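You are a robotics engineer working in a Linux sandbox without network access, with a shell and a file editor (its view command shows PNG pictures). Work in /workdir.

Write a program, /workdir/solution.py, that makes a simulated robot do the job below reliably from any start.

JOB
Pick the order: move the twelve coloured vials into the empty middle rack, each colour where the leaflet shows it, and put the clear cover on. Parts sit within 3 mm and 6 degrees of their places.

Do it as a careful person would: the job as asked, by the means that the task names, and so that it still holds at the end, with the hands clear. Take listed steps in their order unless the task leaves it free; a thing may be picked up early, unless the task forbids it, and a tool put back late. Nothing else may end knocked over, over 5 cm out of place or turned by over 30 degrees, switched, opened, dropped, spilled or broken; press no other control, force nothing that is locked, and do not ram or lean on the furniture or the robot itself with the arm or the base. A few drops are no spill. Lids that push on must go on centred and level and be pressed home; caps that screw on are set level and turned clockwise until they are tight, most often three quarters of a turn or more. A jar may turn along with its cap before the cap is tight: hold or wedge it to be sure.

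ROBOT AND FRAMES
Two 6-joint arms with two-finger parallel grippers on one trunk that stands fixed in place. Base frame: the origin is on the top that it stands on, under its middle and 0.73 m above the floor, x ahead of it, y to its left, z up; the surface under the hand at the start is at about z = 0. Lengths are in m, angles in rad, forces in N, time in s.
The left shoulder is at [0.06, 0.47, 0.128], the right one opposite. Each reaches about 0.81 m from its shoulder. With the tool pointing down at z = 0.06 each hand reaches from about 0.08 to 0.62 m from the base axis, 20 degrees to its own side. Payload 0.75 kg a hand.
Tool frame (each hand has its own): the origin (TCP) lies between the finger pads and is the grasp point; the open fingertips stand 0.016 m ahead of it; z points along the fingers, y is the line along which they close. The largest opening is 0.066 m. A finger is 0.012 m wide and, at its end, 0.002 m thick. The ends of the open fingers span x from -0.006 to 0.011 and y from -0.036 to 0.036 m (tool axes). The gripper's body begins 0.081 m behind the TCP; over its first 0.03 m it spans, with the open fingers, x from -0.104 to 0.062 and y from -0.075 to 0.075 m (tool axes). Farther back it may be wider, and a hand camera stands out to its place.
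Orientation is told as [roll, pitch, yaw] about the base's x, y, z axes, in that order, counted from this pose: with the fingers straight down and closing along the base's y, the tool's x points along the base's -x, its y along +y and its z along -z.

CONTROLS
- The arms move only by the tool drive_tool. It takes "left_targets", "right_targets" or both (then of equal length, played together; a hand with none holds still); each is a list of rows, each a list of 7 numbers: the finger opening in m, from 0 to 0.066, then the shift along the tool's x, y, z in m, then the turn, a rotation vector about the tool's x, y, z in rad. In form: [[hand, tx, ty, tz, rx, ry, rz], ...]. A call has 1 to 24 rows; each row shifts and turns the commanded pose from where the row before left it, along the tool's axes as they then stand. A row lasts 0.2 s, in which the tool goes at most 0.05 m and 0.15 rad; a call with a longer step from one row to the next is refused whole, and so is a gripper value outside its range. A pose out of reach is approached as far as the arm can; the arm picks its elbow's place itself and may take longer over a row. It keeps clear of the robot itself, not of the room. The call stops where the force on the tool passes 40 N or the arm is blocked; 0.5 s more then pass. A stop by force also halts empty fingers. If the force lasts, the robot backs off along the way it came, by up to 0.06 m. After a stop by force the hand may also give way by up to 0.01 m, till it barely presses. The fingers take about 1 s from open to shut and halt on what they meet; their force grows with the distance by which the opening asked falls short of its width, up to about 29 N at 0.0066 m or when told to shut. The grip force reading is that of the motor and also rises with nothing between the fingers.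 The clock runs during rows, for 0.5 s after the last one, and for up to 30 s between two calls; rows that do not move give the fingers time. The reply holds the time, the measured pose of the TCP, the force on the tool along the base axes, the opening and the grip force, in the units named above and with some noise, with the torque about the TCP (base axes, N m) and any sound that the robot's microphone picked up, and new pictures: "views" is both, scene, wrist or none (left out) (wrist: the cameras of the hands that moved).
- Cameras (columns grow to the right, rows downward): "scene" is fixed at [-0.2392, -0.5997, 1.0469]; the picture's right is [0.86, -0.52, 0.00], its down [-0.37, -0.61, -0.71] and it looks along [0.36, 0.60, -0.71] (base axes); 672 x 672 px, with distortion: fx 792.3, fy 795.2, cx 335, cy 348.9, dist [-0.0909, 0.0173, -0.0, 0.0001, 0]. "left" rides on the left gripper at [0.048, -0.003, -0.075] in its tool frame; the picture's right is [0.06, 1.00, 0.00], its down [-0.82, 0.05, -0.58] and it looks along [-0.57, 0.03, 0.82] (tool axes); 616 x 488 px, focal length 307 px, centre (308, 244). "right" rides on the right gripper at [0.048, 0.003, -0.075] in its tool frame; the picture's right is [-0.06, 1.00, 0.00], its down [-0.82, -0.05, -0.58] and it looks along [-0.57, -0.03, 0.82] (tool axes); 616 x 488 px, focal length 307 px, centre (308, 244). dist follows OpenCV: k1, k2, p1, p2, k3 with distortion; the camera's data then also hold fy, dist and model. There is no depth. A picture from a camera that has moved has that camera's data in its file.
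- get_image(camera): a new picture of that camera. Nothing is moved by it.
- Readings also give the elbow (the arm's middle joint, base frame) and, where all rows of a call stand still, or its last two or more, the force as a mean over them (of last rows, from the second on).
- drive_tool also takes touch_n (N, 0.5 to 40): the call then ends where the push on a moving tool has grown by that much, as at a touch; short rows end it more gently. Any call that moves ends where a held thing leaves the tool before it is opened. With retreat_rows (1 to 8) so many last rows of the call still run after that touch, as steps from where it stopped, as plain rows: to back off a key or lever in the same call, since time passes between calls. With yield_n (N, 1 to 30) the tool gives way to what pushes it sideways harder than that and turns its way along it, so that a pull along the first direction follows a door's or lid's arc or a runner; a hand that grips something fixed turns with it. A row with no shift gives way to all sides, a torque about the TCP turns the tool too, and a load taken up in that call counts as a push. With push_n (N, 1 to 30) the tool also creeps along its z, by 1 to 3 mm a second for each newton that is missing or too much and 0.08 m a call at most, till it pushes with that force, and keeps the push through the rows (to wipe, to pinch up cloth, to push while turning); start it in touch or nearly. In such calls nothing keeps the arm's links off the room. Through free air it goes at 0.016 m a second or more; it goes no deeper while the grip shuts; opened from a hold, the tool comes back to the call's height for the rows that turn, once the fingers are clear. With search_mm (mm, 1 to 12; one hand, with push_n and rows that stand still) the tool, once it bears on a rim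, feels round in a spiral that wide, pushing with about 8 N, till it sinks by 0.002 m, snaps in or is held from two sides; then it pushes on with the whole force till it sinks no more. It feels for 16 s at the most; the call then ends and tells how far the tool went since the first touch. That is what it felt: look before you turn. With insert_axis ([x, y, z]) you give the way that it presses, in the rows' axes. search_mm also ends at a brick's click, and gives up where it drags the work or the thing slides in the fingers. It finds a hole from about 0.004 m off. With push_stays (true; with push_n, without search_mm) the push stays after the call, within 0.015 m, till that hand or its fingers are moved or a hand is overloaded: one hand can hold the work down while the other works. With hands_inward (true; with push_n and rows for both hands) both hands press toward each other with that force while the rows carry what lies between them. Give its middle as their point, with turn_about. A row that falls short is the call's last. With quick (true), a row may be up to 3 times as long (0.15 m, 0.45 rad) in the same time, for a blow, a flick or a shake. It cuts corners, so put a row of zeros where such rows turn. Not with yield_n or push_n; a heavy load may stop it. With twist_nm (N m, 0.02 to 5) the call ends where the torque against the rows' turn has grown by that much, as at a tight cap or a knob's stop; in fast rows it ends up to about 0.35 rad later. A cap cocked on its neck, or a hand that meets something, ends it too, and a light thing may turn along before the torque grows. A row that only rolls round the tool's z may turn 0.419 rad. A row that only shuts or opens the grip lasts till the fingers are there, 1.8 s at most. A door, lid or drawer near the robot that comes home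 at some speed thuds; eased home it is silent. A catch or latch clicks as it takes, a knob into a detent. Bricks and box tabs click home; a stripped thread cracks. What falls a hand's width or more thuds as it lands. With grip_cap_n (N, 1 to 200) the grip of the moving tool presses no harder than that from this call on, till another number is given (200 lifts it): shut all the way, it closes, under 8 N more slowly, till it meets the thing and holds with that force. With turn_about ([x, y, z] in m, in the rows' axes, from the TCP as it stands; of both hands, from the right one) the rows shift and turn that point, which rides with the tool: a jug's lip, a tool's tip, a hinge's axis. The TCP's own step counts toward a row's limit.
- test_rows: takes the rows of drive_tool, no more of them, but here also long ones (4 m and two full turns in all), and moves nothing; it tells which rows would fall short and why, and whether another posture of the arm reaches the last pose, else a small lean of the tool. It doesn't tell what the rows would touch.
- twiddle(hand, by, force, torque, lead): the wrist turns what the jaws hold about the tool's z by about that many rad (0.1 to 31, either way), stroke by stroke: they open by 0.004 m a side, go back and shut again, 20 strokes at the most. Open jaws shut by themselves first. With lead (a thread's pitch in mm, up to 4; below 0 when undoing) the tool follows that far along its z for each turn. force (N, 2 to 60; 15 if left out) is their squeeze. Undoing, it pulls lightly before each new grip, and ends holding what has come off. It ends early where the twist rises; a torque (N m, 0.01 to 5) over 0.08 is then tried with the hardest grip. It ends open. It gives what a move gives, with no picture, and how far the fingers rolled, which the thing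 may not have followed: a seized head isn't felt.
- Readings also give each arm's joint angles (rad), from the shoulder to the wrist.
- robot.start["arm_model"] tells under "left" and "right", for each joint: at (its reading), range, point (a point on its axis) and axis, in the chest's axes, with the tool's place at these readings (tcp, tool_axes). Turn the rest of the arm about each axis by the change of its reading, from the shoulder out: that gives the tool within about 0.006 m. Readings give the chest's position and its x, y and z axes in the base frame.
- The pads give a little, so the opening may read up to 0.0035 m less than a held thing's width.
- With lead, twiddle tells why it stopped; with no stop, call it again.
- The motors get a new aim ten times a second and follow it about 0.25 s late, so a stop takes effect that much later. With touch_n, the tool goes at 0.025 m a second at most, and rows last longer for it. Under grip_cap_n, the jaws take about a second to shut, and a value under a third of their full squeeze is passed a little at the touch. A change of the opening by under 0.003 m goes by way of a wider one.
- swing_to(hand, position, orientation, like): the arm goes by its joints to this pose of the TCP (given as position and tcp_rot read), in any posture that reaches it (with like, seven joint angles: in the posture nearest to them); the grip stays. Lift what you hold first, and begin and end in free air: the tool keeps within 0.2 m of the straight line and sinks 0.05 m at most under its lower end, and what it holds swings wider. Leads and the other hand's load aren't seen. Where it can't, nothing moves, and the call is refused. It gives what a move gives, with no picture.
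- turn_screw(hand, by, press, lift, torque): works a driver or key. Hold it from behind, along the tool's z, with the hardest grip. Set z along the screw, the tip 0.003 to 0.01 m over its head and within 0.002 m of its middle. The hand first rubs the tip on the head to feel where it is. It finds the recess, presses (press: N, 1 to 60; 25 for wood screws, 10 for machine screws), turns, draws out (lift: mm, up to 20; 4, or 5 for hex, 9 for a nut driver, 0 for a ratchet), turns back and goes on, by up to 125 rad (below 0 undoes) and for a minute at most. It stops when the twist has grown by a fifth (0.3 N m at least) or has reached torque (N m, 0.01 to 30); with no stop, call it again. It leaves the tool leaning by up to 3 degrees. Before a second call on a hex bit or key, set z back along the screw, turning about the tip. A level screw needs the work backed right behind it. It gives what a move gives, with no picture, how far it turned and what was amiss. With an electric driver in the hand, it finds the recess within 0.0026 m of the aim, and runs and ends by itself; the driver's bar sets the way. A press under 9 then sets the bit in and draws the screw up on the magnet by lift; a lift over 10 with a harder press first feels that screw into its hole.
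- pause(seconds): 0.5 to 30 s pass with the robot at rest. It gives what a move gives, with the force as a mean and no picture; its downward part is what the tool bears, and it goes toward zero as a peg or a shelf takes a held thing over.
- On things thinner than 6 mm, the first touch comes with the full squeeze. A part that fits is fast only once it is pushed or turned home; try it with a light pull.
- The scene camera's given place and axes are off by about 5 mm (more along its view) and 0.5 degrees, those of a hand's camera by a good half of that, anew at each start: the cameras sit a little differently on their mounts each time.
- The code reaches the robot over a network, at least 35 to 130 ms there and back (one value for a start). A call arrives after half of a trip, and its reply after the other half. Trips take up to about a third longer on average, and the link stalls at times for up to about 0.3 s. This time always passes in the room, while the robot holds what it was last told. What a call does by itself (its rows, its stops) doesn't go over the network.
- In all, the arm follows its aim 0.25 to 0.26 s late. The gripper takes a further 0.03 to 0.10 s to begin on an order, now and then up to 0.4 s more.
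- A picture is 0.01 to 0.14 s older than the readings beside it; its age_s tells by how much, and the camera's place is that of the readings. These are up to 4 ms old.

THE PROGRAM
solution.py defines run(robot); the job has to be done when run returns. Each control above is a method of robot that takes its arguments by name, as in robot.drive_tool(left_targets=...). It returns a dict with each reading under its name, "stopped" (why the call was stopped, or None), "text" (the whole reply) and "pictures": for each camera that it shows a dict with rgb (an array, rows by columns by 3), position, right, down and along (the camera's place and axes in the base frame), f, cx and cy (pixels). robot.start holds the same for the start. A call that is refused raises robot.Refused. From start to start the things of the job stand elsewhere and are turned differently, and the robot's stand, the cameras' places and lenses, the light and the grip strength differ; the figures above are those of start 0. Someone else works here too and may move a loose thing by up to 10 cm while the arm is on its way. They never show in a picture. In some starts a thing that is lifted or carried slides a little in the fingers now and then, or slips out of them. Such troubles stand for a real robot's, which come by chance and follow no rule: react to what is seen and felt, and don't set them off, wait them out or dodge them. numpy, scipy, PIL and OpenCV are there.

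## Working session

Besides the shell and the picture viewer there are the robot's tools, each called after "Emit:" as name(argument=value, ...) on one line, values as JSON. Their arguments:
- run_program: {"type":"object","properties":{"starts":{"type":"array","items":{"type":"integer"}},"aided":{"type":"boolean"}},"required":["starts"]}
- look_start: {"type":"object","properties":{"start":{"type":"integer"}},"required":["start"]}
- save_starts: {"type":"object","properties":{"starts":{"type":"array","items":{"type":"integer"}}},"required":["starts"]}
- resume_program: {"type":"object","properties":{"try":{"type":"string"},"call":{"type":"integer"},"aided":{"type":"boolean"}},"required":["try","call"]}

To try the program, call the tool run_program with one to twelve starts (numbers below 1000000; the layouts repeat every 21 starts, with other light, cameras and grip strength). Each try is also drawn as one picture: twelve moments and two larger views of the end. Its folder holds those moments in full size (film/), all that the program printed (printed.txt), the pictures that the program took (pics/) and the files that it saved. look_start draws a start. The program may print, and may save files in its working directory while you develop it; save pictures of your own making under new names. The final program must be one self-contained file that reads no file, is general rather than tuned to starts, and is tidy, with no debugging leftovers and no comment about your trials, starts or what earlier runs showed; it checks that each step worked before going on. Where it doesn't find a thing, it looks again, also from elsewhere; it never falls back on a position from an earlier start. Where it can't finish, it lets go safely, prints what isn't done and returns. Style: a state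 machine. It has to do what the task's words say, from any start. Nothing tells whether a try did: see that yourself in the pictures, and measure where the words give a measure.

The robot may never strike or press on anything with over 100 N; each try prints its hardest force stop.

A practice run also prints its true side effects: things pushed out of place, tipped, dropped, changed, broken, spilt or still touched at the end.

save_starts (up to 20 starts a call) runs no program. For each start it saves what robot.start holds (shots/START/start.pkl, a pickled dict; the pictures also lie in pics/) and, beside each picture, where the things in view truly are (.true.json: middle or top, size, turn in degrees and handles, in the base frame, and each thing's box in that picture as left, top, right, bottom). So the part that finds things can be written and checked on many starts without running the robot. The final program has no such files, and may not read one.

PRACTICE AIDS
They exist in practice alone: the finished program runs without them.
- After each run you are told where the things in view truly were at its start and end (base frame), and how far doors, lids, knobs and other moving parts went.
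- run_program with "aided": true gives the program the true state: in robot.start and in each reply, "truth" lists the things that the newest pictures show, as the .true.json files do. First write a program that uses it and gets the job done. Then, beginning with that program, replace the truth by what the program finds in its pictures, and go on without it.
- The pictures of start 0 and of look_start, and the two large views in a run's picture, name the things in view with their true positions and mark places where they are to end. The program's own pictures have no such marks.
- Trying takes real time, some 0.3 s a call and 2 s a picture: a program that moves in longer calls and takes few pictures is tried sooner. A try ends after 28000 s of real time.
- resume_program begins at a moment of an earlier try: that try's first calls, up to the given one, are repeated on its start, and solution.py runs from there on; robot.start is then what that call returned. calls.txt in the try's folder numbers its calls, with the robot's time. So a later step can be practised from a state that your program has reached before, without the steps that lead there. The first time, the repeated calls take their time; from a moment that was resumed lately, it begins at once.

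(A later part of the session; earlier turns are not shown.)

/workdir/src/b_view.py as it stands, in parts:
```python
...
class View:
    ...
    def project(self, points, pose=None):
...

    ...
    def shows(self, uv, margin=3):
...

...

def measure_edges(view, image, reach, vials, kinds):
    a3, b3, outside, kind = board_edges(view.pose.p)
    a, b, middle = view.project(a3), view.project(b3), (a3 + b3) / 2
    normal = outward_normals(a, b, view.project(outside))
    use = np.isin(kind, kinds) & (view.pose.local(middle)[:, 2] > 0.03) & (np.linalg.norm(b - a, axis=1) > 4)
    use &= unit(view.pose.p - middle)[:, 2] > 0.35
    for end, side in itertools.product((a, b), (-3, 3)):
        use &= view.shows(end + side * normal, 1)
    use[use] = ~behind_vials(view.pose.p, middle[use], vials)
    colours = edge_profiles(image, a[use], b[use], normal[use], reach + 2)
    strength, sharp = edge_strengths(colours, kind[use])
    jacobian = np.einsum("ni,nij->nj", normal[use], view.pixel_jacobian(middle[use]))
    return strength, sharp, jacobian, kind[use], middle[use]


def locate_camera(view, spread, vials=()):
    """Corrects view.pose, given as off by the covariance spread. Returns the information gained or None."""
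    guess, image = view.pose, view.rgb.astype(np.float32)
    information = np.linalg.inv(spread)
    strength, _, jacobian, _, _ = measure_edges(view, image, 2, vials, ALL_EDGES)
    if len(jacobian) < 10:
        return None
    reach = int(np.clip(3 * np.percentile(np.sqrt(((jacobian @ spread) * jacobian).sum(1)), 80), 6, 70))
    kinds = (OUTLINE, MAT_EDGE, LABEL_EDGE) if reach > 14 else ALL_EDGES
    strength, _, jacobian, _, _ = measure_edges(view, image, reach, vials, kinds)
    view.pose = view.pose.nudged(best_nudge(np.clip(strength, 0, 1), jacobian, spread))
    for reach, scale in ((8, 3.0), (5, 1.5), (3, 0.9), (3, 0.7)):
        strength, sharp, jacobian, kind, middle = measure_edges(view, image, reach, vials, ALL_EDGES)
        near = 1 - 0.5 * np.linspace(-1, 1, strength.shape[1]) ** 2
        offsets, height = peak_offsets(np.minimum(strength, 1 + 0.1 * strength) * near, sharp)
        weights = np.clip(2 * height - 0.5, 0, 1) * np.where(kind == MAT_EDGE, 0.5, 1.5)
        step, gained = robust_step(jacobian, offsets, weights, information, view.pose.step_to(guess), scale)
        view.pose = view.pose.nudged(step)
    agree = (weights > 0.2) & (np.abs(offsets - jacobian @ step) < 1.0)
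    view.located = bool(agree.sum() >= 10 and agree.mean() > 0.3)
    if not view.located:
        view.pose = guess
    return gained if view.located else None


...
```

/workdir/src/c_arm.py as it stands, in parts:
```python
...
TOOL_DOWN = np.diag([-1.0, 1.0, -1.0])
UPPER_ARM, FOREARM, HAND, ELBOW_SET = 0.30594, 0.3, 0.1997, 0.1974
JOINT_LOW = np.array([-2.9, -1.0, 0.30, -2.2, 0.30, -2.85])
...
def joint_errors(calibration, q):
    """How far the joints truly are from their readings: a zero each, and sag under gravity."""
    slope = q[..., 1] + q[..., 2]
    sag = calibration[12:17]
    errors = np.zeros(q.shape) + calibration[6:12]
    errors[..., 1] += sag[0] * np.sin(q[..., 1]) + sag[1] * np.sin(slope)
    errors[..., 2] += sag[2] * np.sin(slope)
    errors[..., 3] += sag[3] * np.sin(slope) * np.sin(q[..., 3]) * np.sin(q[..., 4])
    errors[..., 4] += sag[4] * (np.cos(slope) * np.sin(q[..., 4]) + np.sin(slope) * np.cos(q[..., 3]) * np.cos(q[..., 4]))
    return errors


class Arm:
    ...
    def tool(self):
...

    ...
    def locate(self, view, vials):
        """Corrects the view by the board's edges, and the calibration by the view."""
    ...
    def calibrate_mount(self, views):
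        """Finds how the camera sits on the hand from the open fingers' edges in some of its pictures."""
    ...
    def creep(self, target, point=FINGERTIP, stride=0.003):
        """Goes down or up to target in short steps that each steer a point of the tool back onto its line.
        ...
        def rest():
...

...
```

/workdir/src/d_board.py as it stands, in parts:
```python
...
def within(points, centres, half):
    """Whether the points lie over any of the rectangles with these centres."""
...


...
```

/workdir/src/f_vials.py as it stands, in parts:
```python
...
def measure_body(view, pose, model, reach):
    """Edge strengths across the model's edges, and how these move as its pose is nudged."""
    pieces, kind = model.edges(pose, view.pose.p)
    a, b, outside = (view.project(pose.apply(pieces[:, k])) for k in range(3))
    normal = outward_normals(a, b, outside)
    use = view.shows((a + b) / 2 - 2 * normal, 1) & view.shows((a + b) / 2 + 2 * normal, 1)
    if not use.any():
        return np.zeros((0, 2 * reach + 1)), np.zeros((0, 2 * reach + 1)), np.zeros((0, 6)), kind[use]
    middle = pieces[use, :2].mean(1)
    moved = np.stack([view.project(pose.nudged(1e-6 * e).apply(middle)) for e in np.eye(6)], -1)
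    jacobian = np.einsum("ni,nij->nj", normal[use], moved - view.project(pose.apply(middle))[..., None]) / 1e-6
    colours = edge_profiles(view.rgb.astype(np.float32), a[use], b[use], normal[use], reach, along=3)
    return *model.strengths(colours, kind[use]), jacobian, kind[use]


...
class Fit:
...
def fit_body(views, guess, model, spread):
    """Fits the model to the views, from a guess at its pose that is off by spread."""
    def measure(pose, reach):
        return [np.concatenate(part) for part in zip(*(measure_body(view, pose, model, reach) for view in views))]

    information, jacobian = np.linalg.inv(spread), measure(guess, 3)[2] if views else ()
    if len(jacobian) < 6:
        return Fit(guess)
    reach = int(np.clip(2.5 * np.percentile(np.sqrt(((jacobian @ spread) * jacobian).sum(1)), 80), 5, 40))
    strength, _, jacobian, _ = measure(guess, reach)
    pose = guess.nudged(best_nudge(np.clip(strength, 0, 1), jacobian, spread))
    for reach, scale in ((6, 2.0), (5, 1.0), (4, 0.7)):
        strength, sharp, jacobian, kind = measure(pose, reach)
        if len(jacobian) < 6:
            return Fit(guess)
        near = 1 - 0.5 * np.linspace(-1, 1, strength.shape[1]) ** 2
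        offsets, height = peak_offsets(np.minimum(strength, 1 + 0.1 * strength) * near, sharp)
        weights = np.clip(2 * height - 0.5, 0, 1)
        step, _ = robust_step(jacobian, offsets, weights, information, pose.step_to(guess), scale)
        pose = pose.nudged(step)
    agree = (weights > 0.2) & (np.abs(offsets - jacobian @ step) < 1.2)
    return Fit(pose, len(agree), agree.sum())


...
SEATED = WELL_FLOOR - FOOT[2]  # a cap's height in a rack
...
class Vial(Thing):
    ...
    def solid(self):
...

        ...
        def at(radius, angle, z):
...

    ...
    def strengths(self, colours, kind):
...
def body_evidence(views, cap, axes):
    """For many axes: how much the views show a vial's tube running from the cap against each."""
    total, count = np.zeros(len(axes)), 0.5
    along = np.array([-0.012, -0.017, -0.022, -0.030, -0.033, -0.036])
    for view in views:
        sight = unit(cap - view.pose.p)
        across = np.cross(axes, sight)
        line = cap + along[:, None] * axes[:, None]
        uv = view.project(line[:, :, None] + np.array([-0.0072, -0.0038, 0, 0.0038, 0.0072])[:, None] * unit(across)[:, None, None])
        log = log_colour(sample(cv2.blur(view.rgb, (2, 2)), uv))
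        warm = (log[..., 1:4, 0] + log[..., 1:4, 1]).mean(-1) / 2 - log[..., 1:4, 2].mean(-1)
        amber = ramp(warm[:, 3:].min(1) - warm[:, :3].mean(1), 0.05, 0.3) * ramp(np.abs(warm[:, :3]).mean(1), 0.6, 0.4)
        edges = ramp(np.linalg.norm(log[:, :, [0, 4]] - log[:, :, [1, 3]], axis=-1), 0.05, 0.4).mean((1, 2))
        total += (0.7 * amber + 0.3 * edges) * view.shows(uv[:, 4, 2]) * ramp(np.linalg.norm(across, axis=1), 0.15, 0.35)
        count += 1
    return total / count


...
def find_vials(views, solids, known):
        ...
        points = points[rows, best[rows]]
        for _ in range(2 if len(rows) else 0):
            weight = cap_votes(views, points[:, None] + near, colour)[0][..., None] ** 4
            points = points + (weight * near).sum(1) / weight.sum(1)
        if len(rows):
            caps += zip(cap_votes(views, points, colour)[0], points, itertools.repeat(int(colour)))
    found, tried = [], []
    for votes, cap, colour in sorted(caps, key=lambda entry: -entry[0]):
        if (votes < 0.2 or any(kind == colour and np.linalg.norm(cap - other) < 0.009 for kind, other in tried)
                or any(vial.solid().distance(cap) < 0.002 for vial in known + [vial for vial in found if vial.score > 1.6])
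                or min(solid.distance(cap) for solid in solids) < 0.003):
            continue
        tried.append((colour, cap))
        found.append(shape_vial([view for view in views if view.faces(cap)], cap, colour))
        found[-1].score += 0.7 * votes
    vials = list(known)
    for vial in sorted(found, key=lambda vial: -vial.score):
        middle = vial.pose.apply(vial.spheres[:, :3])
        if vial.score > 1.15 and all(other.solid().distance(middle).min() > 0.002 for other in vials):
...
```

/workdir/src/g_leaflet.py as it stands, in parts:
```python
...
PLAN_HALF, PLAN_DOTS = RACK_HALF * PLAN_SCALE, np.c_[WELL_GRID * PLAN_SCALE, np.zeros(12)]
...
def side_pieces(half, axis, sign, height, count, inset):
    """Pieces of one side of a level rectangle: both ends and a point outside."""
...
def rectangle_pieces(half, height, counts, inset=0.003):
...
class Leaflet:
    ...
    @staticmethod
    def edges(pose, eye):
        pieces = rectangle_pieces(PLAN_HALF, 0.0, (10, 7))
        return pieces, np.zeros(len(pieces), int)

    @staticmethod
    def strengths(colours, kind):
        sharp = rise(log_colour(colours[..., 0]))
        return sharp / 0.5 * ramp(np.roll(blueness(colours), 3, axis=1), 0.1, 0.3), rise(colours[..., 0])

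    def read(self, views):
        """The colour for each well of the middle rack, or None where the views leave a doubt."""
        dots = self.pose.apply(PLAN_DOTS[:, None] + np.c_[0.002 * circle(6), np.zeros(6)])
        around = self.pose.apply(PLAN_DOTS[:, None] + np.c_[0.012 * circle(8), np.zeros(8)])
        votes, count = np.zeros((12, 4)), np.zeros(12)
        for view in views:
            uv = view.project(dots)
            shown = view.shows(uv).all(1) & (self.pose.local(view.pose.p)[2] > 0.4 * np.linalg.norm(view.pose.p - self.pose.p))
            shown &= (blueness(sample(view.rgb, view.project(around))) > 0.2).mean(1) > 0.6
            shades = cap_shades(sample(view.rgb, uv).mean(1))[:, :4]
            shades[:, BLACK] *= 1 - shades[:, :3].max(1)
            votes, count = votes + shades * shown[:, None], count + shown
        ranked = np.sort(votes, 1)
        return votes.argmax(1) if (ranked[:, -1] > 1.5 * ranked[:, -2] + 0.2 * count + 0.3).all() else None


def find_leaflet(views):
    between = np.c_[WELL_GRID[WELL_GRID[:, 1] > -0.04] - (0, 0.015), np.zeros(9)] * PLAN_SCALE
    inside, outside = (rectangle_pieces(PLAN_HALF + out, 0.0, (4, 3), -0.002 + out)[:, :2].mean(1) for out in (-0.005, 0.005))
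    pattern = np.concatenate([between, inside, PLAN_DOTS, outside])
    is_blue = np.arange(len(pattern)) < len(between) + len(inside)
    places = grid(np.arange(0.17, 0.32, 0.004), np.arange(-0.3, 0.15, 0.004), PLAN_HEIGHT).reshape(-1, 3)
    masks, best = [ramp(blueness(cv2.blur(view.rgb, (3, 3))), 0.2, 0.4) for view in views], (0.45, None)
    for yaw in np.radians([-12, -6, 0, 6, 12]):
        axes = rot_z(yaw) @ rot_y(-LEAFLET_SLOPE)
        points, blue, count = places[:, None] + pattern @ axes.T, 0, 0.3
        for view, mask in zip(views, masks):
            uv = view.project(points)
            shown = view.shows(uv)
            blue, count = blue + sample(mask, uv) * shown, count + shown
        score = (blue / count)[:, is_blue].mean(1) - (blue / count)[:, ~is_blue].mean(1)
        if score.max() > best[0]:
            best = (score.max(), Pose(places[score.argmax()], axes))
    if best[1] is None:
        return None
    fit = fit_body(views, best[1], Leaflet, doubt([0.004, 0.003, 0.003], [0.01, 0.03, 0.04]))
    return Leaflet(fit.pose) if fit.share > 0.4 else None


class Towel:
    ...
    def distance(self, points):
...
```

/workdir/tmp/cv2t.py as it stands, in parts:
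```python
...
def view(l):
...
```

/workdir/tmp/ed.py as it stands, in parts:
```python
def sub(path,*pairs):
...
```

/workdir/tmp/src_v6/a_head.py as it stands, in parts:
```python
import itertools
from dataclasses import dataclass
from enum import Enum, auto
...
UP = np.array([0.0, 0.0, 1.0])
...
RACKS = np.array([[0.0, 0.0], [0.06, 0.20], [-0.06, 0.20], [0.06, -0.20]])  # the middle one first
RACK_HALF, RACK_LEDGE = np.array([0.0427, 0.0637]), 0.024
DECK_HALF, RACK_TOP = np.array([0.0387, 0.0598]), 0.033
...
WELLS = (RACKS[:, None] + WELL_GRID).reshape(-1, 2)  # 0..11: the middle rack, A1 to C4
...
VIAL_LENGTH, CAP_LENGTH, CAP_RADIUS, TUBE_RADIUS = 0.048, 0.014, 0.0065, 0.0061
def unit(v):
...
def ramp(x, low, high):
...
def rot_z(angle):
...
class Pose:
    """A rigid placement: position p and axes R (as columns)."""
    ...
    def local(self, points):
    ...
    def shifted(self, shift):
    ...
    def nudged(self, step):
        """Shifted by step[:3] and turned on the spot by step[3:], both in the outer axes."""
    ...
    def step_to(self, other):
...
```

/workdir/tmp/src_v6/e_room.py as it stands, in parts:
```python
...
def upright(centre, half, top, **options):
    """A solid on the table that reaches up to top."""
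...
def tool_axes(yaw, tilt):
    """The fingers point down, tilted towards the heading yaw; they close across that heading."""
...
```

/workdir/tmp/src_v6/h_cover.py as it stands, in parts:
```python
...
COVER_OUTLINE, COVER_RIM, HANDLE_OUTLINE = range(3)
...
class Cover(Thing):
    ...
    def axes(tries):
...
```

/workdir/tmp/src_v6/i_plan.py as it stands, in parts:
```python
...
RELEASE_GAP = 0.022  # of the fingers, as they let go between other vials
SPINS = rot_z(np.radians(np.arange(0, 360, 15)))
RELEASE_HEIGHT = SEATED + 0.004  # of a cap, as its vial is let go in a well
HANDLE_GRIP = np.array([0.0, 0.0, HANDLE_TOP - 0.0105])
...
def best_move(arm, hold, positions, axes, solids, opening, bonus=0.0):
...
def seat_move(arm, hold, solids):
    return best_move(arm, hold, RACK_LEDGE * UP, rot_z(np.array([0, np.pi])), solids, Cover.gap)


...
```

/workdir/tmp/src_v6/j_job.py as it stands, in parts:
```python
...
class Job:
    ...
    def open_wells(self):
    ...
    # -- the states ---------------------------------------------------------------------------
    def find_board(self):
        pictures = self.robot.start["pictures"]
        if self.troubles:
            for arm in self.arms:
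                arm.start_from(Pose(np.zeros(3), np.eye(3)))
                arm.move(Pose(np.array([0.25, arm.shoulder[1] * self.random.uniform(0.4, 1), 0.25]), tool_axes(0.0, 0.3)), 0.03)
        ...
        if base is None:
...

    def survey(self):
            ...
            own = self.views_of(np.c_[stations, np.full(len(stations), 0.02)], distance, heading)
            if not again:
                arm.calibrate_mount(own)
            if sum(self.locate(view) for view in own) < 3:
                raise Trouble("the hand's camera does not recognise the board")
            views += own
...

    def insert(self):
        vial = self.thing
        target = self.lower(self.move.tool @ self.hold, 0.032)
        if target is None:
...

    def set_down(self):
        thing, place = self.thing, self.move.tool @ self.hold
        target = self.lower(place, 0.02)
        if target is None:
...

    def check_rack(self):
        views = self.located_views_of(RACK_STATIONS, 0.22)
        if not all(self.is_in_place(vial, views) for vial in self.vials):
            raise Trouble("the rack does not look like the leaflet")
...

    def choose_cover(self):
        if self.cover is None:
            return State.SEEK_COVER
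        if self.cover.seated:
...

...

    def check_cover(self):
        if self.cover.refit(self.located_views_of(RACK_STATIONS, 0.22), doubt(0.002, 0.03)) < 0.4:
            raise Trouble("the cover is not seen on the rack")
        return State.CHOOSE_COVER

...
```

```bash
cd /workdir; awk 'length>120 {print FILENAME":"FNR": "$0}' src/*.py
```

```text
src/b_view.py:237:         wide = cv2.GaussianBlur(cv2.dilate(strength.astype(np.float32), np.ones((1, int(blur) * 2 + 1))), (0, 1), blur / 2)
src/c_arm.py:70:     errors[..., 4] += sag[4] * (np.cos(slope) * np.sin(q[..., 4]) + np.sin(slope) * np.cos(q[..., 3]) * np.cos(q[..., 4]))
src/e_room.py:138:     yaws, tilts = (a.ravel() for a in np.meshgrid(np.radians(np.arange(-180, 180, 15)), np.radians(np.arange(-20, 51, 10))))
src/f_vials.py:171:                 pieces.append([at(radius, angle - 0.12, z), at(radius, angle + 0.12, z), at(radius, angle, z + outwards)])
src/f_vials.py:175:             for z, angle in itertools.product(heights, np.array([-1, 1]) * np.arccos(radius / max(np.hypot(*eye[:2]), 0.008))):
src/f_vials.py:176:                 pieces.append([at(radius, angle, z - 0.0015), at(radius, angle, z + 0.0015), at(radius + 0.002, angle, z)])
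src/f_vials.py:197:         dark = shades[..., BLACK] if self.colour == BLACK else ramp(level, 3.9, 3.5)  # as any cap is in the hand's shadow
src/f_vials.py:264:         uv = view.project(line[:, :, None] + np.array([-0.0072, -0.0038, 0, 0.0038, 0.0072])[:, None] * unit(across)[:, None, None])
src/f_vials.py:269:         total += (0.7 * amber + 0.3 * edges) * view.shows(uv[:, 4, 2]) * ramp(np.linalg.norm(across, axis=1), 0.15, 0.35)
src/f_vials.py:282:     through_well = within(cap - axes * (cap[2] - RACK_TOP) / np.maximum(axes[:, 2:], 0.1), WELLS, 0.004) & (height > 0.8)
src/f_vials.py:337:                 or any(vial.solid().distance(cap) < 0.002 for vial in known + [vial for vial in found if vial.score > 1.6])
src/g_leaflet.py:49:             shown = view.shows(uv).all(1) & (self.pose.local(view.pose.p)[2] > 0.4 * np.linalg.norm(view.pose.p - self.pose.p))
src/g_leaflet.py:60:     inside, outside = (rectangle_pieces(PLAN_HALF + out, 0.0, (4, 3), -0.002 + out)[:, :2].mean(1) for out in (-0.005, 0.005))
src/h_cover.py:43:                 pieces.append(side_pieces(half, axis, sign, height, counts[axis], 0.002 if kind == HANDLE_OUTLINE else 0.004))
src/h_cover.py:124:         if len(chosen) < most and all(np.linalg.norm(other.step_to(pose) * [1, 1, 1, 0, 0, 0.1]) > 0.015 for other in chosen):
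src/i_plan.py:96:         move = best_move(arm, hold, np.r_[WELLS[self.well], RELEASE_HEIGHT], SPINS, self.solids, RELEASE_GAP, -abs(tilt))
src/i_plan.py:155:         pick = best_move(arm, hold, cover.pose.p, cover.pose.R @ rot_z(np.array([0, np.pi])), solids, Cover.gap, -abs(tilt) / 60)
src/j_job.py:66:             print("Not done: wells", ", ".join(f"{'ABC'[well // 4]}{well % 4 + 1}" for well in self.open_wells()) or "unchecked")
src/j_job.py:73:         solids += [upright(WELLS[well], (CAP_RADIUS,) * 2, SEATED + CAP_LENGTH / 2, is_round=True) for well in self.stocked]
src/j_job.py:224:                 arm.move(Pose(np.array([0.25, arm.shoulder[1] * self.random.uniform(0.4, 1), 0.25]), tool_axes(0.0, 0.3)), 0.03)
src/j_job.py:267:         """Picks the next well, row by row as the leaflet has it, and a vial for it; first one that has fallen on the rack."""
src/j_job.py:318:         if within(thing.pose.p, RACKS, RACK_HALF) and self.arm.creep(self.arm.tool.shifted(0.024 * UP), stride=0.004) > 0.004:
```

```bash
cd /workdir; python3 - <<'E'
import sys; sys.path.insert(0,'tmp')
from ed import *
sub('src/a_head.py',('import itertools\n','''"""Picks the order: twelve coloured vials go into the middle rack as the leaflet shows, then the cover goes on.

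The board's racks serve as a ruler: each picture of a hand's camera is matched to their edges, which tells where
the hand truly is and calibrates the arm. Vials, leaflet and cover are found in these pictures, the load is
measured in the fingers before it is put anywhere, and a state machine (Job) checks each step before the next.
"""
import itertools
'''))
sub('src/b_view.py',
('''        wide = cv2.GaussianBlur(cv2.dilate(strength.astype(np.float32), np.ones((1, int(blur) * 2 + 1))), (0, 1), blur / 2)
''','''        wide = cv2.dilate(strength.astype(np.float32), np.ones((1, int(blur) * 2 + 1)))
        wide = cv2.GaussianBlur(wide, (0, 1), blur / 2)
'''),
('return strength, sharp, jacobian, kind[use], middle[use]','return strength, sharp, jacobian, kind[use]'),
('''def measure_edges(view, image, reach, vials, kinds):
''','''def measure_edges(view, image, reach, vials, kinds):
    """Edge strengths across the board's edges of these kinds, and how they move as the camera is nudged."""
'''),
('strength, _, jacobian, _, _ = measure_edges(view, image, 2, vials, ALL_EDGES)','jacobian = measure_edges(view, image, 2, vials, ALL_EDGES)[2]'),
('strength, _, jacobian, _, _ = measure_edges(view, image, reach','strength, _, jacobian, _ = measure_edges(view, image, reach'),
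('strength, sharp, jacobian, kind, middle = ','strength, sharp, jacobian, kind = '))
sub('src/c_arm.py',
('UPPER_ARM, FOREARM, HAND, ELBOW_SET = 0.30594, 0.3, 0.1997, 0.1974','UPPER_ARM, FOREARM, HAND = 0.30594, 0.3, 0.1997'),
('''    slope = q[..., 1] + q[..., 2]
    sag = calibration[12:17]
''','''    slope, roll, pitch = q[..., 1] + q[..., 2], q[..., 3], q[..., 4]
    sag = calibration[12:17]
'''),
('''    errors[..., 3] += sag[3] * np.sin(slope) * np.sin(q[..., 3]) * np.sin(q[..., 4])
    errors[..., 4] += sag[4] * (np.cos(slope) * np.sin(q[..., 4]) + np.sin(slope) * np.cos(q[..., 3]) * np.cos(q[..., 4]))
''','''    errors[..., 3] += sag[3] * np.sin(slope) * np.sin(roll) * np.sin(pitch)
    errors[..., 4] += sag[4] * (np.cos(slope) * np.sin(pitch) + np.sin(slope) * np.cos(roll) * np.cos(pitch))
'''))
sub('src/e_room.py',
('''    yaws, tilts = (a.ravel() for a in np.meshgrid(np.radians(np.arange(-180, 180, 15)), np.radians(np.arange(-20, 51, 10))))
''','''    yaws, tilts = np.radians(np.meshgrid(np.arange(-180, 180, 15), np.arange(-20, 51, 10))).reshape(2, -1)
'''))
sub('src/f_vials.py',
('''                pieces.append([at(radius, angle - 0.12, z), at(radius, angle + 0.12, z), at(radius, angle, z + outwards)])
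''','''                ends = [at(radius, angle - 0.12, z), at(radius, angle + 0.12, z)]
                pieces.append(ends + [at(radius, angle, z + outwards)])
'''),
('''            for z, angle in itertools.product(heights, np.array([-1, 1]) * np.arccos(radius / max(np.hypot(*eye[:2]), 0.008))):
                pieces.append([at(radius, angle, z - 0.0015), at(radius, angle, z + 0.0015), at(radius + 0.002, angle, z)])
''','''            tangent = np.arccos(radius / max(np.hypot(*eye[:2]), 0.008))
            for z, angle in itertools.product(heights, (-tangent, tangent)):
                ends = [at(radius, angle, z - 0.0015), at(radius, angle, z + 0.0015)]
                pieces.append(ends + [at(radius + 0.002, angle, z)])
'''),
("  # as any cap is in the hand's shadow","  # as any cap in shadow"),
('''    along = np.array([-0.012, -0.017, -0.022, -0.030, -0.033, -0.036])
''','''    along = np.array([-0.012, -0.017, -0.022, -0.030, -0.033, -0.036])
    beside = np.array([-0.0072, -0.0038, 0, 0.0038, 0.0072])
'''),
('np.array([-0.0072, -0.0038, 0, 0.0038, 0.0072])[:, None] * unit(across)','beside[:, None] * unit(across)'),
('''        total += (0.7 * amber + 0.3 * edges) * view.shows(uv[:, 4, 2]) * ramp(np.linalg.norm(across, axis=1), 0.15, 0.35)
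''','''        shown = view.shows(uv[:, 4, 2]) * ramp(np.linalg.norm(across, axis=1), 0.15, 0.35)
        total += (0.7 * amber + 0.3 * edges) * shown
'''),
('''    through_well = within(cap - axes * (cap[2] - RACK_TOP) / np.maximum(axes[:, 2:], 0.1), WELLS, 0.004) & (height > 0.8)
''','''    at_deck = cap - axes * (cap[2] - RACK_TOP) / np.maximum(axes[:, 2:], 0.1)
    through_well = within(at_deck, WELLS, 0.004) & (height > 0.8)
'''),
('''        if (votes < 0.2 or any(kind == colour and np.linalg.norm(cap - other) < 0.009 for kind, other in tried)
                or any(vial.solid().distance(cap) < 0.002 for vial in known + [vial for vial in found if vial.score > 1.6])
''','''        certain = known + [vial for vial in found if vial.score > 1.6]
        if (votes < 0.2 or any(kind == colour and np.linalg.norm(cap - other) < 0.009 for kind, other in tried)
                or any(vial.solid().distance(cap) < 0.002 for vial in certain)
'''),
('strength, sharp, jacobian, kind = measure(pose, reach)','strength, sharp, jacobian = measure(pose, reach)'),
('strength, _, jacobian, _ = measure(guess, reach)','strength, _, jacobian = measure(guess, reach)'),
('np.zeros((0, 2 * reach + 1)), np.zeros((0, 6)), kind[use]','np.zeros((0, 2 * reach + 1)), np.zeros((0, 6))'),
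('return *model.strengths(colours, kind[use]), jacobian, kind[use]','return *model.strengths(colours, kind[use]), jacobian'))
sub('src/g_leaflet.py',
('def edges(pose, eye):','def edges(_pose, _eye):'),('def strengths(colours, kind):','def strengths(colours, _kind):'),
('''            uv = view.project(dots)
            shown = view.shows(uv).all(1) & (self.pose.local(view.pose.p)[2] > 0.4 * np.linalg.norm(view.pose.p - self.pose.p))
''','''            uv = view.project(dots)
            shown = view.shows(uv).all(1) & (unit(self.pose.local(view.pose.p))[2] > 0.4)
'''),
('''def find_leaflet(views):
''','''def find_leaflet(views):
    """The leaflet, by the blue plan of the rack on it; None if the views don't show it."""
'''),
('''    inside, outside = (rectangle_pieces(PLAN_HALF + out, 0.0, (4, 3), -0.002 + out)[:, :2].mean(1) for out in (-0.005, 0.005))
''','''    inside, outside = (rectangle_pieces(PLAN_HALF + out, 0.0, (4, 3), out - 0.002)[:, :2].mean(1)
                       for out in (-0.005, 0.005))
'''))
sub('src/h_cover.py',
('''                pieces.append(side_pieces(half, axis, sign, height, counts[axis], 0.002 if kind == HANDLE_OUTLINE else 0.004))
''','''                inset = 0.002 if kind == HANDLE_OUTLINE else 0.004
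                pieces.append(side_pieces(half, axis, sign, height, counts[axis], inset))
'''),
('''        if len(chosen) < most and all(np.linalg.norm(other.step_to(pose) * [1, 1, 1, 0, 0, 0.1]) > 0.015 for other in chosen):
            chosen.append(pose)
''','''        if len(chosen) == most:
            break
        if all(np.linalg.norm(other.step_to(pose) * [1, 1, 1, 0, 0, 0.1]) > 0.015 for other in chosen):
            chosen.append(pose)
'''))
sub('src/i_plan.py',
('''        move = best_move(arm, hold, np.r_[WELLS[self.well], RELEASE_HEIGHT], SPINS, self.solids, RELEASE_GAP, -abs(tilt))
''','''        cap = np.r_[WELLS[self.well], RELEASE_HEIGHT]
        move = best_move(arm, hold, cap, SPINS, self.solids, RELEASE_GAP, -abs(tilt))
'''),
('''RELEASE_HEIGHT = ''','''EITHER_WAY = rot_z(np.array([0, np.pi]))
RELEASE_HEIGHT = '''),
('RACK_LEDGE * UP, rot_z(np.array([0, np.pi])), solids','RACK_LEDGE * UP, EITHER_WAY, solids'),
('cover.pose.R @ rot_z(np.array([0, np.pi]))','cover.pose.R @ EITHER_WAY'))
sub('src/j_job.py',
('''            print("Not done: wells", ", ".join(f"{'ABC'[well // 4]}{well % 4 + 1}" for well in self.open_wells()) or "unchecked")
''','''            names = [f"{'ABC'[well // 4]}{well % 4 + 1}" for well in self.open_wells()]
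            print(f"Not done: wells {', '.join(names)} are not filled." if names else "Not done: the rack is not checked.")
'''.replace('''print(f"Not done: wells {', '.join(names)} are not filled." if names else "Not done: the rack is not checked.")''','''print("Not done:", f"wells {', '.join(names)} are not filled." if names else "the rack is not checked.")''')),
('''        solids += [upright(WELLS[well], (CAP_RADIUS,) * 2, SEATED + CAP_LENGTH / 2, is_round=True) for well in self.stocked]
''','''        solids += [upright(WELLS[well], (CAP_RADIUS,) * 2, SEATED + CAP_LENGTH / 2, is_round=True)
                   for well in self.stocked]
'''),
('''                arm.move(Pose(np.array([0.25, arm.shoulder[1] * self.random.uniform(0.4, 1), 0.25]), tool_axes(0.0, 0.3)), 0.03)
''','''                above = np.array([0.25, arm.shoulder[1] * self.random.uniform(0.4, 1), 0.25])
                arm.move(Pose(above, tool_axes(0.0, 0.3)), pace=0.03)
'''),
('"""Picks the next well, row by row as the leaflet has it, and a vial for it; first one that has fallen on the rack."""','"""Picks the next well, row by row as the leaflet has it, and a vial for it; first any that lies on the rack."""'.replace('as the leaflet has it, ','')),
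('''        if within(thing.pose.p, RACKS, RACK_HALF) and self.arm.creep(self.arm.tool.shifted(0.024 * UP), stride=0.004) > 0.004:
''','''        in_rack = within(thing.pose.p, RACKS, RACK_HALF)
        if in_rack and self.arm.creep(self.arm.tool.shifted(0.024 * UP), stride=0.004) > 0.004:
'''),
('''    def find_board(self):
''','''    def find_board(self):
        """Finds the board in the first pictures; after a trouble in new ones, with the hands elsewhere."""
'''),
('''    def insert(self):
''','''    def insert(self):
        """Feels the vial down into its well, lets go, and checks that it sits there."""
'''),
('''    def set_down(self):
''','''    def set_down(self):
        """Stands or lays the load on a free spot, to take it anew."""
'''),
('''    def check_rack(self):
''','''    def check_rack(self):
        """Compares the whole rack with the leaflet's order."""
'''),
('''    def choose_cover(self):
''','''    def choose_cover(self):
        """Ends the job if the cover sits on the rack; else plans how to take it."""
'''),
('''    def check_cover(self):
''','''    def check_cover(self):
        """Measures from several places where the cover has come to rest."""
'''),
('''            if not again:
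                arm.calibrate_mount(own)
            if sum(self.locate(view) for view in own) < 3:
''','''            if not again and len(own) > 2:
                arm.calibrate_mount(own)
            if sum(self.locate(view) for view in own) < 3:
'''))
E
python3 build.py; python3 tmp/lint.py; grep -n "Picks the next" src/j_job.py; python3 build.py exp/dbg.py; OMP_NUM_THREADS=1 timeout 500 python3 tmp/fv.py "NEW" | cut -c1-170
```

```text
1978 lines
once ['__bool__', 'carry', 'set_down', 'check_rack', 'GREEN', 'seek_cover', 'choose_cover', 'check_cover', 'RED', 'put_cover', 'finish', '__matmul__', 'recover']
unused in edges {'_pose', '_eye'}
unused in strengths {'_kind'}
attrs never read set()
0 long []
271:        """Picks the next well, row by row and a vial for it; first any that lies on the rack."""
2079 lines
011_start1 n=12 13s loc 22 cover [-0.15  0.13  0.02]
  weak black capped vial [-124.  162.   32.] [-0.11  0.14  0.32] 0 0 1.40
011_start3 n=12 12s loc 22 cover [-0.27  0.06 -0.2 ]
011_start5 n=12 11s loc 22 cover [-0.67  0.55 -0.65]
011_start6 n=12 11s loc 22 cover [ 0.08 -0.03 -0.76]
011_start8 n=12 13s loc 22 cover [-0.08 -0.01 -0.87]
011_start9 n=12 13s loc 22 cover [-0.03  0.33 -0.99]
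  weak red capped vial [-125.  244.   32.] [0.01 0.46 0.09] 0 0 1.35
011_start12 n=12 11s loc 22 cover [-0.29  0.25  0.01]
011_start13 n=12 11s loc 22 cover [ 0.05  0.4  -0.65]
011_start14 n=12 10s loc 22 cover [-0.78  0.18 -0.19]
011_start18 n=12 13s loc 22 cover [-0.1   0.01 -0.12]
  weak yellow capped vial [-33. 245.  35.] [0.37 0.21 0.16] 0 0 1.37
  weak black capped vial [-124.  140.   32.] [-0.22 -0.31  0.13] 0 0 1.28
[1.28 1.47 1.67]
```

```bash
cd /workdir; python3 - <<'E'
import sys; sys.path.insert(0,'tmp')
from ed import *
sub('src/j_job.py',('"""Picks the next well, row by row and a vial for it; first any that lies on the rack."""','"""Picks the next well, row by row, and a vial for it; a vial that has fallen on the rack goes first."""'))
E
python3 build.py exp/dbg.py
```

```text
2079 lines
```

Emit:
run_program(starts=[295,303,304,305,307,309], aided=true)

```text
start 295: the program ran to its end; ended at 590 s after 457 calls; force stops 0; side effects: none; picture: runs/022_start295/film.png
truly, at the start (base frame, m): red capped vial middle [0.456, 0.068, 0.032], turned 173.0 degrees; black capped vial middle [0.4, 0.135, 0.035], turned -76.0 degrees; green capped vial middle [0.4, 0.045, 0.035], turned -134.0 degrees; yellow capped vial middle [0.373, 0.075, 0.035], turned -68.0 degrees; yellow capped vial middle [0.307, 0.135, 0.035], turned -139.0 degrees; green capped vial middle [0.195, 0.094, 0.024], turned 45.0 degrees; red capped vial middle [0.253, 0.135, 0.035], turned -105.0 degrees; black capped vial middle [0.216, 0.052, 0.032], turned -78.0 degrees; black capped vial middle [0.443, -0.233, 0.032], turned -15.0 degrees; red capped vial middle [0.408, -0.391, 0.032], turned 146.0 degrees; green capped vial middle [0.313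, -0.434, 0.024], turned 175.0 degrees; yellow capped vial middle [0.354, -0.239, 0.032], turned -90.0 degrees; clear rack cover middle [0.28, -0.31, 0.038], turned -90.0 degrees; white capped vial middle [0.373, 0.045, 0.035], turned -81.0 degrees; white capped vial middle [0.307, 0.075, 0.035], turned -66.0 degrees; white capped vial middle [0.373, 0.105, 0.035], turned -122.0 degrees
truly, at the end (base frame, m): red capped vial middle [0.339, -0.125, 0.035], turned 143.0 degrees; black capped vial middle [0.34, -0.095, 0.035], turned -135.0 degrees; green capped vial middle [0.34, -0.065, 0.035], turned -164.0 degrees; yellow capped vial middle [0.367, -0.095, 0.035], turned -82.0 degrees; yellow capped vial middle [0.312, -0.065, 0.035], turned -35.0 degrees; green capped vial middle [0.313, -0.095, 0.035], turned -45.0 degrees; red capped vial middle [0.366, -0.065, 0.035], turned -119.0 degrees; black capped vial middle [0.313, -0.125, 0.035], turned -141.0 degrees; black capped vial middle [0.313, -0.156, 0.035], turned 91.0 degrees; red capped vial middle [0.366, -0.156, 0.035], turned 146.0 degrees; green capped vial middle [0.367, -0.126, 0.035], turned -99.0 degrees; yellow capped vial middle [0.34, -0.156, 0.035], turned 13.0 degrees; clear rack cover middle [0.339, -0.11, 0.053], turned -90.0 degrees; yellow towel middle [0.295, -0.576, 0.027], its own corners [[0.219, -0.506, 0.007], [0.303, -0.598, 0.003], [0.358, -0.694, 0.003], [0.24, -0.536, 0.027]], 21% lying open; white capped vial middle [0.4, -0.355, 0.035], turned -145.0 degrees; white capped vial middle [0.373, -0.325, 0.035], turned -36.0 degrees
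The order is picked and covered.

start 303: the program ran to its end; ended at 599 s after 470 calls; force stops 0; side effects: none; picture: runs/022_start303/film.png
truly, at the start (base frame, m): red capped vial middle [0.494, 0.115, 0.024], turned 59.0 degrees; black capped vial middle [0.4, 0.185, 0.035], turned -76.0 degrees; green capped vial middle [0.4, 0.095, 0.035], turned -134.0 degrees; yellow capped vial middle [0.373, 0.125, 0.035], turned -68.0 degrees; yellow capped vial middle [0.307, 0.185, 0.035], turned -139.0 degrees; green capped vial middle [0.218, 0.215, 0.032], turned 41.0 degrees; red capped vial middle [0.215, 0.184, 0.032], turned 24.0 degrees; black capped vial middle [0.253, 0.095, 0.035], turned -88.0 degrees; black capped vial middle [0.434, -0.364, 0.032], turned -48.0 degrees; red capped vial middle [0.334, -0.274, 0.032], turned -123.0 degrees; green capped vial middle [0.384, -0.181, 0.032], turned -180.0 degrees; yellow capped vial middle [0.431, -0.117, 0.032], turned -32.0 degrees; clear rack cover middle [0.236, -0.252, 0.038], turned -82.0 degrees; white capped vial middle [0.373, -0.245, 0.035], turned -132.0 degrees; white capped vial middle [0.4, -0.215, 0.035], turned -94.0 degrees; white capped vial middle [0.373, -0.275, 0.035], turned -36.0 degrees
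truly, at the end (base frame, m): red capped vial middle [0.367, -0.014, 0.035], turned 43.0 degrees; black capped vial middle [0.313, -0.075, 0.035], turned -89.0 degrees; green capped vial middle [0.34, -0.015, 0.035], turned -146.0 degrees; yellow capped vial middle [0.367, -0.045, 0.035], turned -68.0 degrees; yellow capped vial middle [0.313, -0.015, 0.035], turned -20.0 degrees; green capped vial middle [0.313, -0.045, 0.035], turned 57.0 degrees; red capped vial middle [0.341, -0.075, 0.035], turned 57.0 degrees; black capped vial middle [0.34, -0.045, 0.035], turned -87.0 degrees; black capped vial middle [0.313, -0.105, 0.035], turned -58.0 degrees; red capped vial middle [0.367, -0.105, 0.035], turned -49.0 degrees; green capped vial middle [0.368, -0.075, 0.035], turned -180.0 degrees; yellow capped vial middle [0.341, -0.106, 0.035], turned -78.0 degrees; clear rack cover middle [0.341, -0.059, 0.053], turned -89.0 degrees; yellow towel middle [0.295, -0.525, 0.027], its own corners [[0.219, -0.455, 0.007], [0.303, -0.548, 0.003], [0.358, -0.644, 0.003], [0.24, -0.486, 0.027]], 21% lying open; white capped vial middle [0.4, -0.305, 0.035], turned -145.0 degrees; white capped vial middle [0.373, -0.275, 0.035], turned -36.0 degrees
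The order is picked and covered.

start 304: the program ran to its end; ended at 647 s after 512 calls; force stops 0; side effects: none; picture: runs/022_start304/film.png
truly, at the start (base frame, m): red capped vial middle [0.377, 0.305, 0.035], turned -118.0 degrees; black capped vial middle [0.35, 0.335, 0.035], turned -76.0 degrees; green capped vial middle [0.35, 0.245, 0.035], turned -134.0 degrees; yellow capped vial middle [0.323, 0.275, 0.035], turned -68.0 degrees; yellow capped vial middle [0.257, 0.335, 0.035], turned -139.0 degrees; green capped vial middle [0.131, 0.334, 0.006], turned 83.0 degrees; red capped vial middle [0.209, 0.371, 0.032], turned 179.0 degrees; black capped vial middle [0.203, 0.245, 0.035], turned -88.0 degrees; black capped vial middle [0.419, -0.133, 0.032], turned 154.0 degrees; red capped vial middle [0.263, -0.126, 0.032], turned 137.0 degrees; green capped vial middle [0.275, -0.015, 0.032], turned 30.0 degrees; yellow capped vial middle [0.389, 0.06, 0.032], turned 39.0 degrees; clear rack cover middle [0.163, -0.163, 0.036], turned -92.0 degrees; white capped vial middle [0.35, -0.065, 0.035], turned -94.0 degrees; white capped vial middle [0.323, -0.095, 0.035], turned -132.0 degrees; white capped vial middle [0.377, -0.065, 0.035], turned -35.0 degrees
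truly, at the end (base frame, m): red capped vial middle [0.317, 0.135, 0.035], turned -122.0 degrees; black capped vial middle [0.29, 0.105, 0.035], turned -15.0 degrees; green capped vial middle [0.29, 0.135, 0.035], turned -132.0 degrees; yellow capped vial middle [0.317, 0.104, 0.035], turned -67.0 degrees; yellow capped vial middle [0.263, 0.135, 0.035], turned -96.0 degrees; green capped vial middle [0.263, 0.105, 0.035], turned -106.0 degrees; red capped vial middle [0.29, 0.075, 0.035], turned -148.0 degrees; black capped vial middle [0.264, 0.075, 0.035], turned -102.0 degrees; black capped vial middle [0.263, 0.044, 0.035], turned 152.0 degrees; red capped vial middle [0.318, 0.044, 0.035], turned 152.0 degrees; green capped vial middle [0.317, 0.075, 0.035], turned 0.0 degrees; yellow capped vial middle [0.29, 0.044, 0.035], turned 79.0 degrees; clear rack cover middle [0.289, 0.089, 0.053], turned -90.0 degrees; yellow towel middle [0.245, -0.376, 0.027], its own corners [[0.169, -0.306, 0.007], [0.253, -0.398, 0.003], [0.308, -0.494, 0.003], [0.19, -0.336, 0.027]], 21% lying open; white capped vial middle [0.23, 0.335, 0.035], turned -101.0 degrees; white capped vial middle [0.322, 0.335, 0.035], turned -152.0 degrees
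The order is picked and covered.

start 305: the program ran to its end; ended at 652 s after 501 calls; force stops 0; side effects: none; picture: runs/022_start305/film.png
truly, at the start (base frame, m): red capped vial middle [0.485, 0.208, 0.024], turned 174.0 degrees; black capped vial middle [0.4, 0.235, 0.035], turned -76.0 degrees; green capped vial middle [0.4, 0.145, 0.035], turned -134.0 degrees; yellow capped vial middle [0.373, 0.175, 0.035], turned -68.0 degrees; yellow capped vial middle [0.307, 0.235, 0.035], turned -139.0 degrees; green capped vial middle [0.192, 0.247, 0.011], turned 84.0 degrees; red capped vial middle [0.187, 0.263, 0.024], turned 107.0 degrees; black capped vial middle [0.185, 0.146, 0.024], turned -141.0 degrees; black capped vial middle [0.463, -0.289, 0.032], turned 87.0 degrees; red capped vial middle [0.322, -0.176, 0.032], turned -46.0 degrees; green capped vial middle [0.366, -0.307, 0.032], turned -73.0 degrees; yellow capped vial middle [0.332, -0.311, 0.032], turned 11.0 degrees; clear rack cover middle [0.235, -0.223, 0.038], turned -85.0 degrees; white capped vial middle [0.307, 0.175, 0.035], turned -66.0 degrees; white capped vial middle [0.28, 0.175, 0.035], turned -25.0 degrees; white capped vial middle [0.28, 0.145, 0.035], turned -64.0 degrees
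truly, at the end (base frame, m): black capped vial middle [0.34, 0.006, 0.035], turned -34.0 degrees; green capped vial middle [0.34, 0.035, 0.035], turned -133.0 degrees; yellow capped vial middle [0.367, 0.006, 0.035], turned -53.0 degrees; yellow capped vial middle [0.313, 0.035, 0.035], turned -98.0 degrees; green capped vial middle [0.313, 0.006, 0.035], turned -146.0 degrees; red capped vial middle [0.34, -0.024, 0.035], turned 122.0 degrees; black capped vial middle [0.313, -0.024, 0.035], turned -36.0 degrees; black capped vial middle [0.313, -0.054, 0.035], turned 75.0 degrees; red capped vial middle [0.367, -0.054, 0.035], turned -2.0 degrees; green capped vial middle [0.367, -0.024, 0.035], turned 3.0 degrees; yellow capped vial middle [0.34, -0.054, 0.035], turned -16.0 degrees; clear rack cover middle [0.34, -0.01, 0.053], turned -90.0 degrees; yellow towel middle [0.295, -0.476, 0.027], its own corners [[0.219, -0.406, 0.007], [0.303, -0.498, 0.003], [0.358, -0.594, 0.003], [0.24, -0.436, 0.027]], 21% lying open; white capped vial middle [0.28, 0.235, 0.035], turned -101.0 degrees; white capped vial middle [0.253, 0.205, 0.035], turned -134.0 degrees; white capped vial middle [0.373, 0.236, 0.035], turned -152.0 degrees
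The order is picked and covered.

start 307: the program ran to its end; ended at 648 s after 492 calls; force stops 0; side effects: none; picture: runs/022_start307/film.png
truly, at the start (base frame, m): red capped vial middle [0.516, 0.193, 0.024], turned -47.0 degrees; black capped vial middle [0.4, 0.185, 0.035], turned -76.0 degrees; green capped vial middle [0.4, 0.095, 0.035], turned -134.0 degrees; yellow capped vial middle [0.373, 0.125, 0.035], turned -68.0 degrees; yellow capped vial middle [0.307, 0.185, 0.035], turned -139.0 degrees; green capped vial middle [0.195, 0.179, 0.024], turned -18.0 degrees; red capped vial middle [0.221, 0.22, 0.032], turned -2.0 degrees; black capped vial middle [0.253, 0.095, 0.035], turned -88.0 degrees; black capped vial middle [0.456, -0.274, 0.032], turned -5.0 degrees; red capped vial middle [0.252, -0.36, 0.032], turned -21.0 degrees; green capped vial middle [0.373, -0.215, 0.035], turned -145.0 degrees; yellow capped vial middle [0.462, -0.326, 0.032], turned -3.0 degrees; clear rack cover middle [0.188, -0.253, 0.036], turned -5.0 degrees; white capped vial middle [0.4, -0.215, 0.035], turned -94.0 degrees; twelve well dispatch rack middle [0.34, -0.06, 0.021], turned -90.0 degrees; white capped vial middle [0.307, 0.125, 0.035], turned -66.0 degrees
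truly, at the end (base frame, m): red capped vial middle [0.34, -0.075, 0.035], turned -75.0 degrees; black capped vial middle [0.313, -0.075, 0.035], turned -96.0 degrees; green capped vial middle [0.339, -0.015, 0.035], turned -147.0 degrees; yellow capped vial middle [0.366, -0.045, 0.035], turned -67.0 degrees; yellow capped vial middle [0.313, -0.015, 0.035], turned -6.0 degrees; green capped vial middle [0.313, -0.045, 0.035], turned -6.0 degrees; red capped vial middle [0.367, -0.015, 0.035], turned -2.0 degrees; black capped vial middle [0.34, -0.045, 0.035], turned -87.0 degrees; black capped vial middle [0.313, -0.105, 0.035], turned -8.0 degrees; red capped vial middle [0.367, -0.105, 0.035], turned 35.0 degrees; green capped vial middle [0.367, -0.074, 0.035], turned -26.0 degrees; yellow capped vial middle [0.339, -0.105, 0.035], turned -6.0 degrees; clear rack cover middle [0.34, -0.059, 0.053], turned 90.0 degrees; yellow towel middle [0.295, -0.525, 0.027], its own corners [[0.219, -0.455, 0.007], [0.303, -0.548, 0.003], [0.358, -0.644, 0.003], [0.24, -0.486, 0.027]], 21% lying open; white capped vial middle [0.4, -0.305, 0.035], turned -145.0 degrees; white capped vial middle [0.373, -0.275, 0.035], turned -36.0 degrees
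The order is picked and covered.

start 309: the program ran to its end; ended at 680 s after 507 calls; force stops 0; side effects: none; picture: runs/022_start309/film.png
truly, at the start (base frame, m): red capped vial middle [0.459, 0.158, 0.032], turned 70.0 degrees; black capped vial middle [0.4, 0.185, 0.035], turned -76.0 degrees; green capped vial middle [0.4, 0.095, 0.035], turned -134.0 degrees; yellow capped vial middle [0.373, 0.125, 0.035], turned -68.0 degrees; yellow capped vial middle [0.307, 0.185, 0.035], turned -139.0 degrees; green capped vial middle [0.214, 0.2, 0.032], turned 69.0 degrees; red capped vial middle [0.253, 0.185, 0.035], turned -105.0 degrees; black capped vial middle [0.223, 0.082, 0.032], turned 5.0 degrees; black capped vial middle [0.5, -0.248, 0.007], turned 73.0 degrees; red capped vial middle [0.384, -0.173, 0.032], turned 150.0 degrees; green capped vial middle [0.348, -0.162, 0.032], turned 73.0 degrees; yellow capped vial middle [0.503, -0.329, 0.024], turned -65.0 degrees; clear rack cover middle [0.248, -0.267, 0.038], turned 142.0 degrees; twelve well dispatch rack middle [0.34, -0.06, 0.021], turned -90.0 degrees; white capped vial middle [0.4, -0.215, 0.035], turned -94.0 degrees; white capped vial middle [0.373, -0.245, 0.035], turned -132.0 degrees
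truly, at the end (base frame, m): red capped vial middle [0.367, -0.014, 0.035], turned 56.0 degrees; black capped vial middle [0.34, -0.045, 0.035], turned -46.0 degrees; green capped vial middle [0.34, -0.015, 0.035], turned -148.0 degrees; yellow capped vial middle [0.367, -0.045, 0.035], turned -68.0 degrees; yellow capped vial middle [0.313, -0.015, 0.035], turned -11.0 degrees; green capped vial middle [0.313, -0.045, 0.035], turned 82.0 degrees; red capped vial middle [0.34, -0.075, 0.035], turned -101.0 degrees; black capped vial middle [0.313, -0.075, 0.035], turned -13.0 degrees; black capped vial middle [0.313, -0.105, 0.035], turned -11.0 degrees; red capped vial middle [0.368, -0.105, 0.035], turned 167.0 degrees; green capped vial middle [0.368, -0.075, 0.035], turned 167.0 degrees; yellow capped vial middle [0.34, -0.105, 0.035], turned -35.0 degrees; clear rack cover middle [0.341, -0.059, 0.053], turned -89.0 degrees; yellow towel middle [0.295, -0.525, 0.027], its own corners [[0.219, -0.455, 0.007], [0.303, -0.548, 0.003], [0.358, -0.644, 0.003], [0.24, -0.486, 0.027]], 21% lying open; white capped vial middle [0.4, -0.305, 0.035], turned -145.0 degrees; white capped vial middle [0.373, -0.275, 0.035], turned -36.0 degrees
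The order is picked and covered.
```

```bash
cd /workdir; python3 tmp/sumrun.py 022; ls runs/022_start305; cat runs/022_start305/printed.txt | head; tail -3 runs/022_start305/calls.txt; ls runs/022_start305/film runs/022_start305/pics | head -30
```

```text
== 022_start295 takes 13 ins 12 set 0 put 1 surv 1 noloc 0 END call 457 real 1080 troubles 0 rss 305 cpu 27
   240 CHECK_RACK  fit pic 93 0.29 step [ 0.4 0.1 -0. -0.2 -0.8 -0. ] tilt 0.1 err(tool) [-0.9 0.2 0.4] true tilt 0
   242 CHECK_RACK  fit pic 94 0.32 step [ 0.2 -0.1 0.1 -0.1 2.1 -0. ] tilt 0.2 err(tool) [-0.7 0. 0.3] true tilt 0
== 022_start303 takes 13 ins 12 set 0 put 1 surv 1 noloc 2 END call 470 real 1189 troubles 0 rss 306 cpu 25
== 022_start304 takes 15 ins 12 set 2 put 1 surv 1 noloc 6 END call 512 real 1247 troubles 0 rss 306 cpu 34
== 022_start305 takes 14 ins 12 set 1 put 1 surv 1 noloc 0 END call 501 real 1164 troubles 0 rss 306 cpu 28
   176 CARRY  held pic 71 0.69 step [ 1.2 -0.3 -2.8 0.5 20.7 -3.2] tilt 100.6 err(tool) [0.8 0.1 0.8] true tilt 94 
== 022_start307 takes 13 ins 12 set 0 put 1 surv 1 noloc 3 END call 492 real 1245 troubles 0 rss 305 cpu 28
== 022_start309 takes 15 ins 12 set 2 put 1 surv 1 noloc 3 END call 507 real 1289 troubles 0 rss 306 cpu 35
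calls.txt
film
film.png
log.pkl
out.txt
pics
printed.txt
solution.py
The order is picked and covered.
499 644.8 s drive_tool
500 647.4 s drive_tool
501 652.4 s drive_tool
runs/022_start305/film:
00_0s.png
01_26s.png
02_77s.png
03_100s.png
04_125s.png
05_154s.png
06_213s.png
07_267s.png
08_332s.png
09_412s.png
10_564s.png
11_652s.png

runs/022_start305/pics:
000_left.json
000_left.png
000_right.json
000_right.png
000_scene.json
000_scene.png
002_right.json
002_right.png
004_right.json
004_right.png
005_right.json
005_right.png
006_right.json
006_right.png
008_right.json
```

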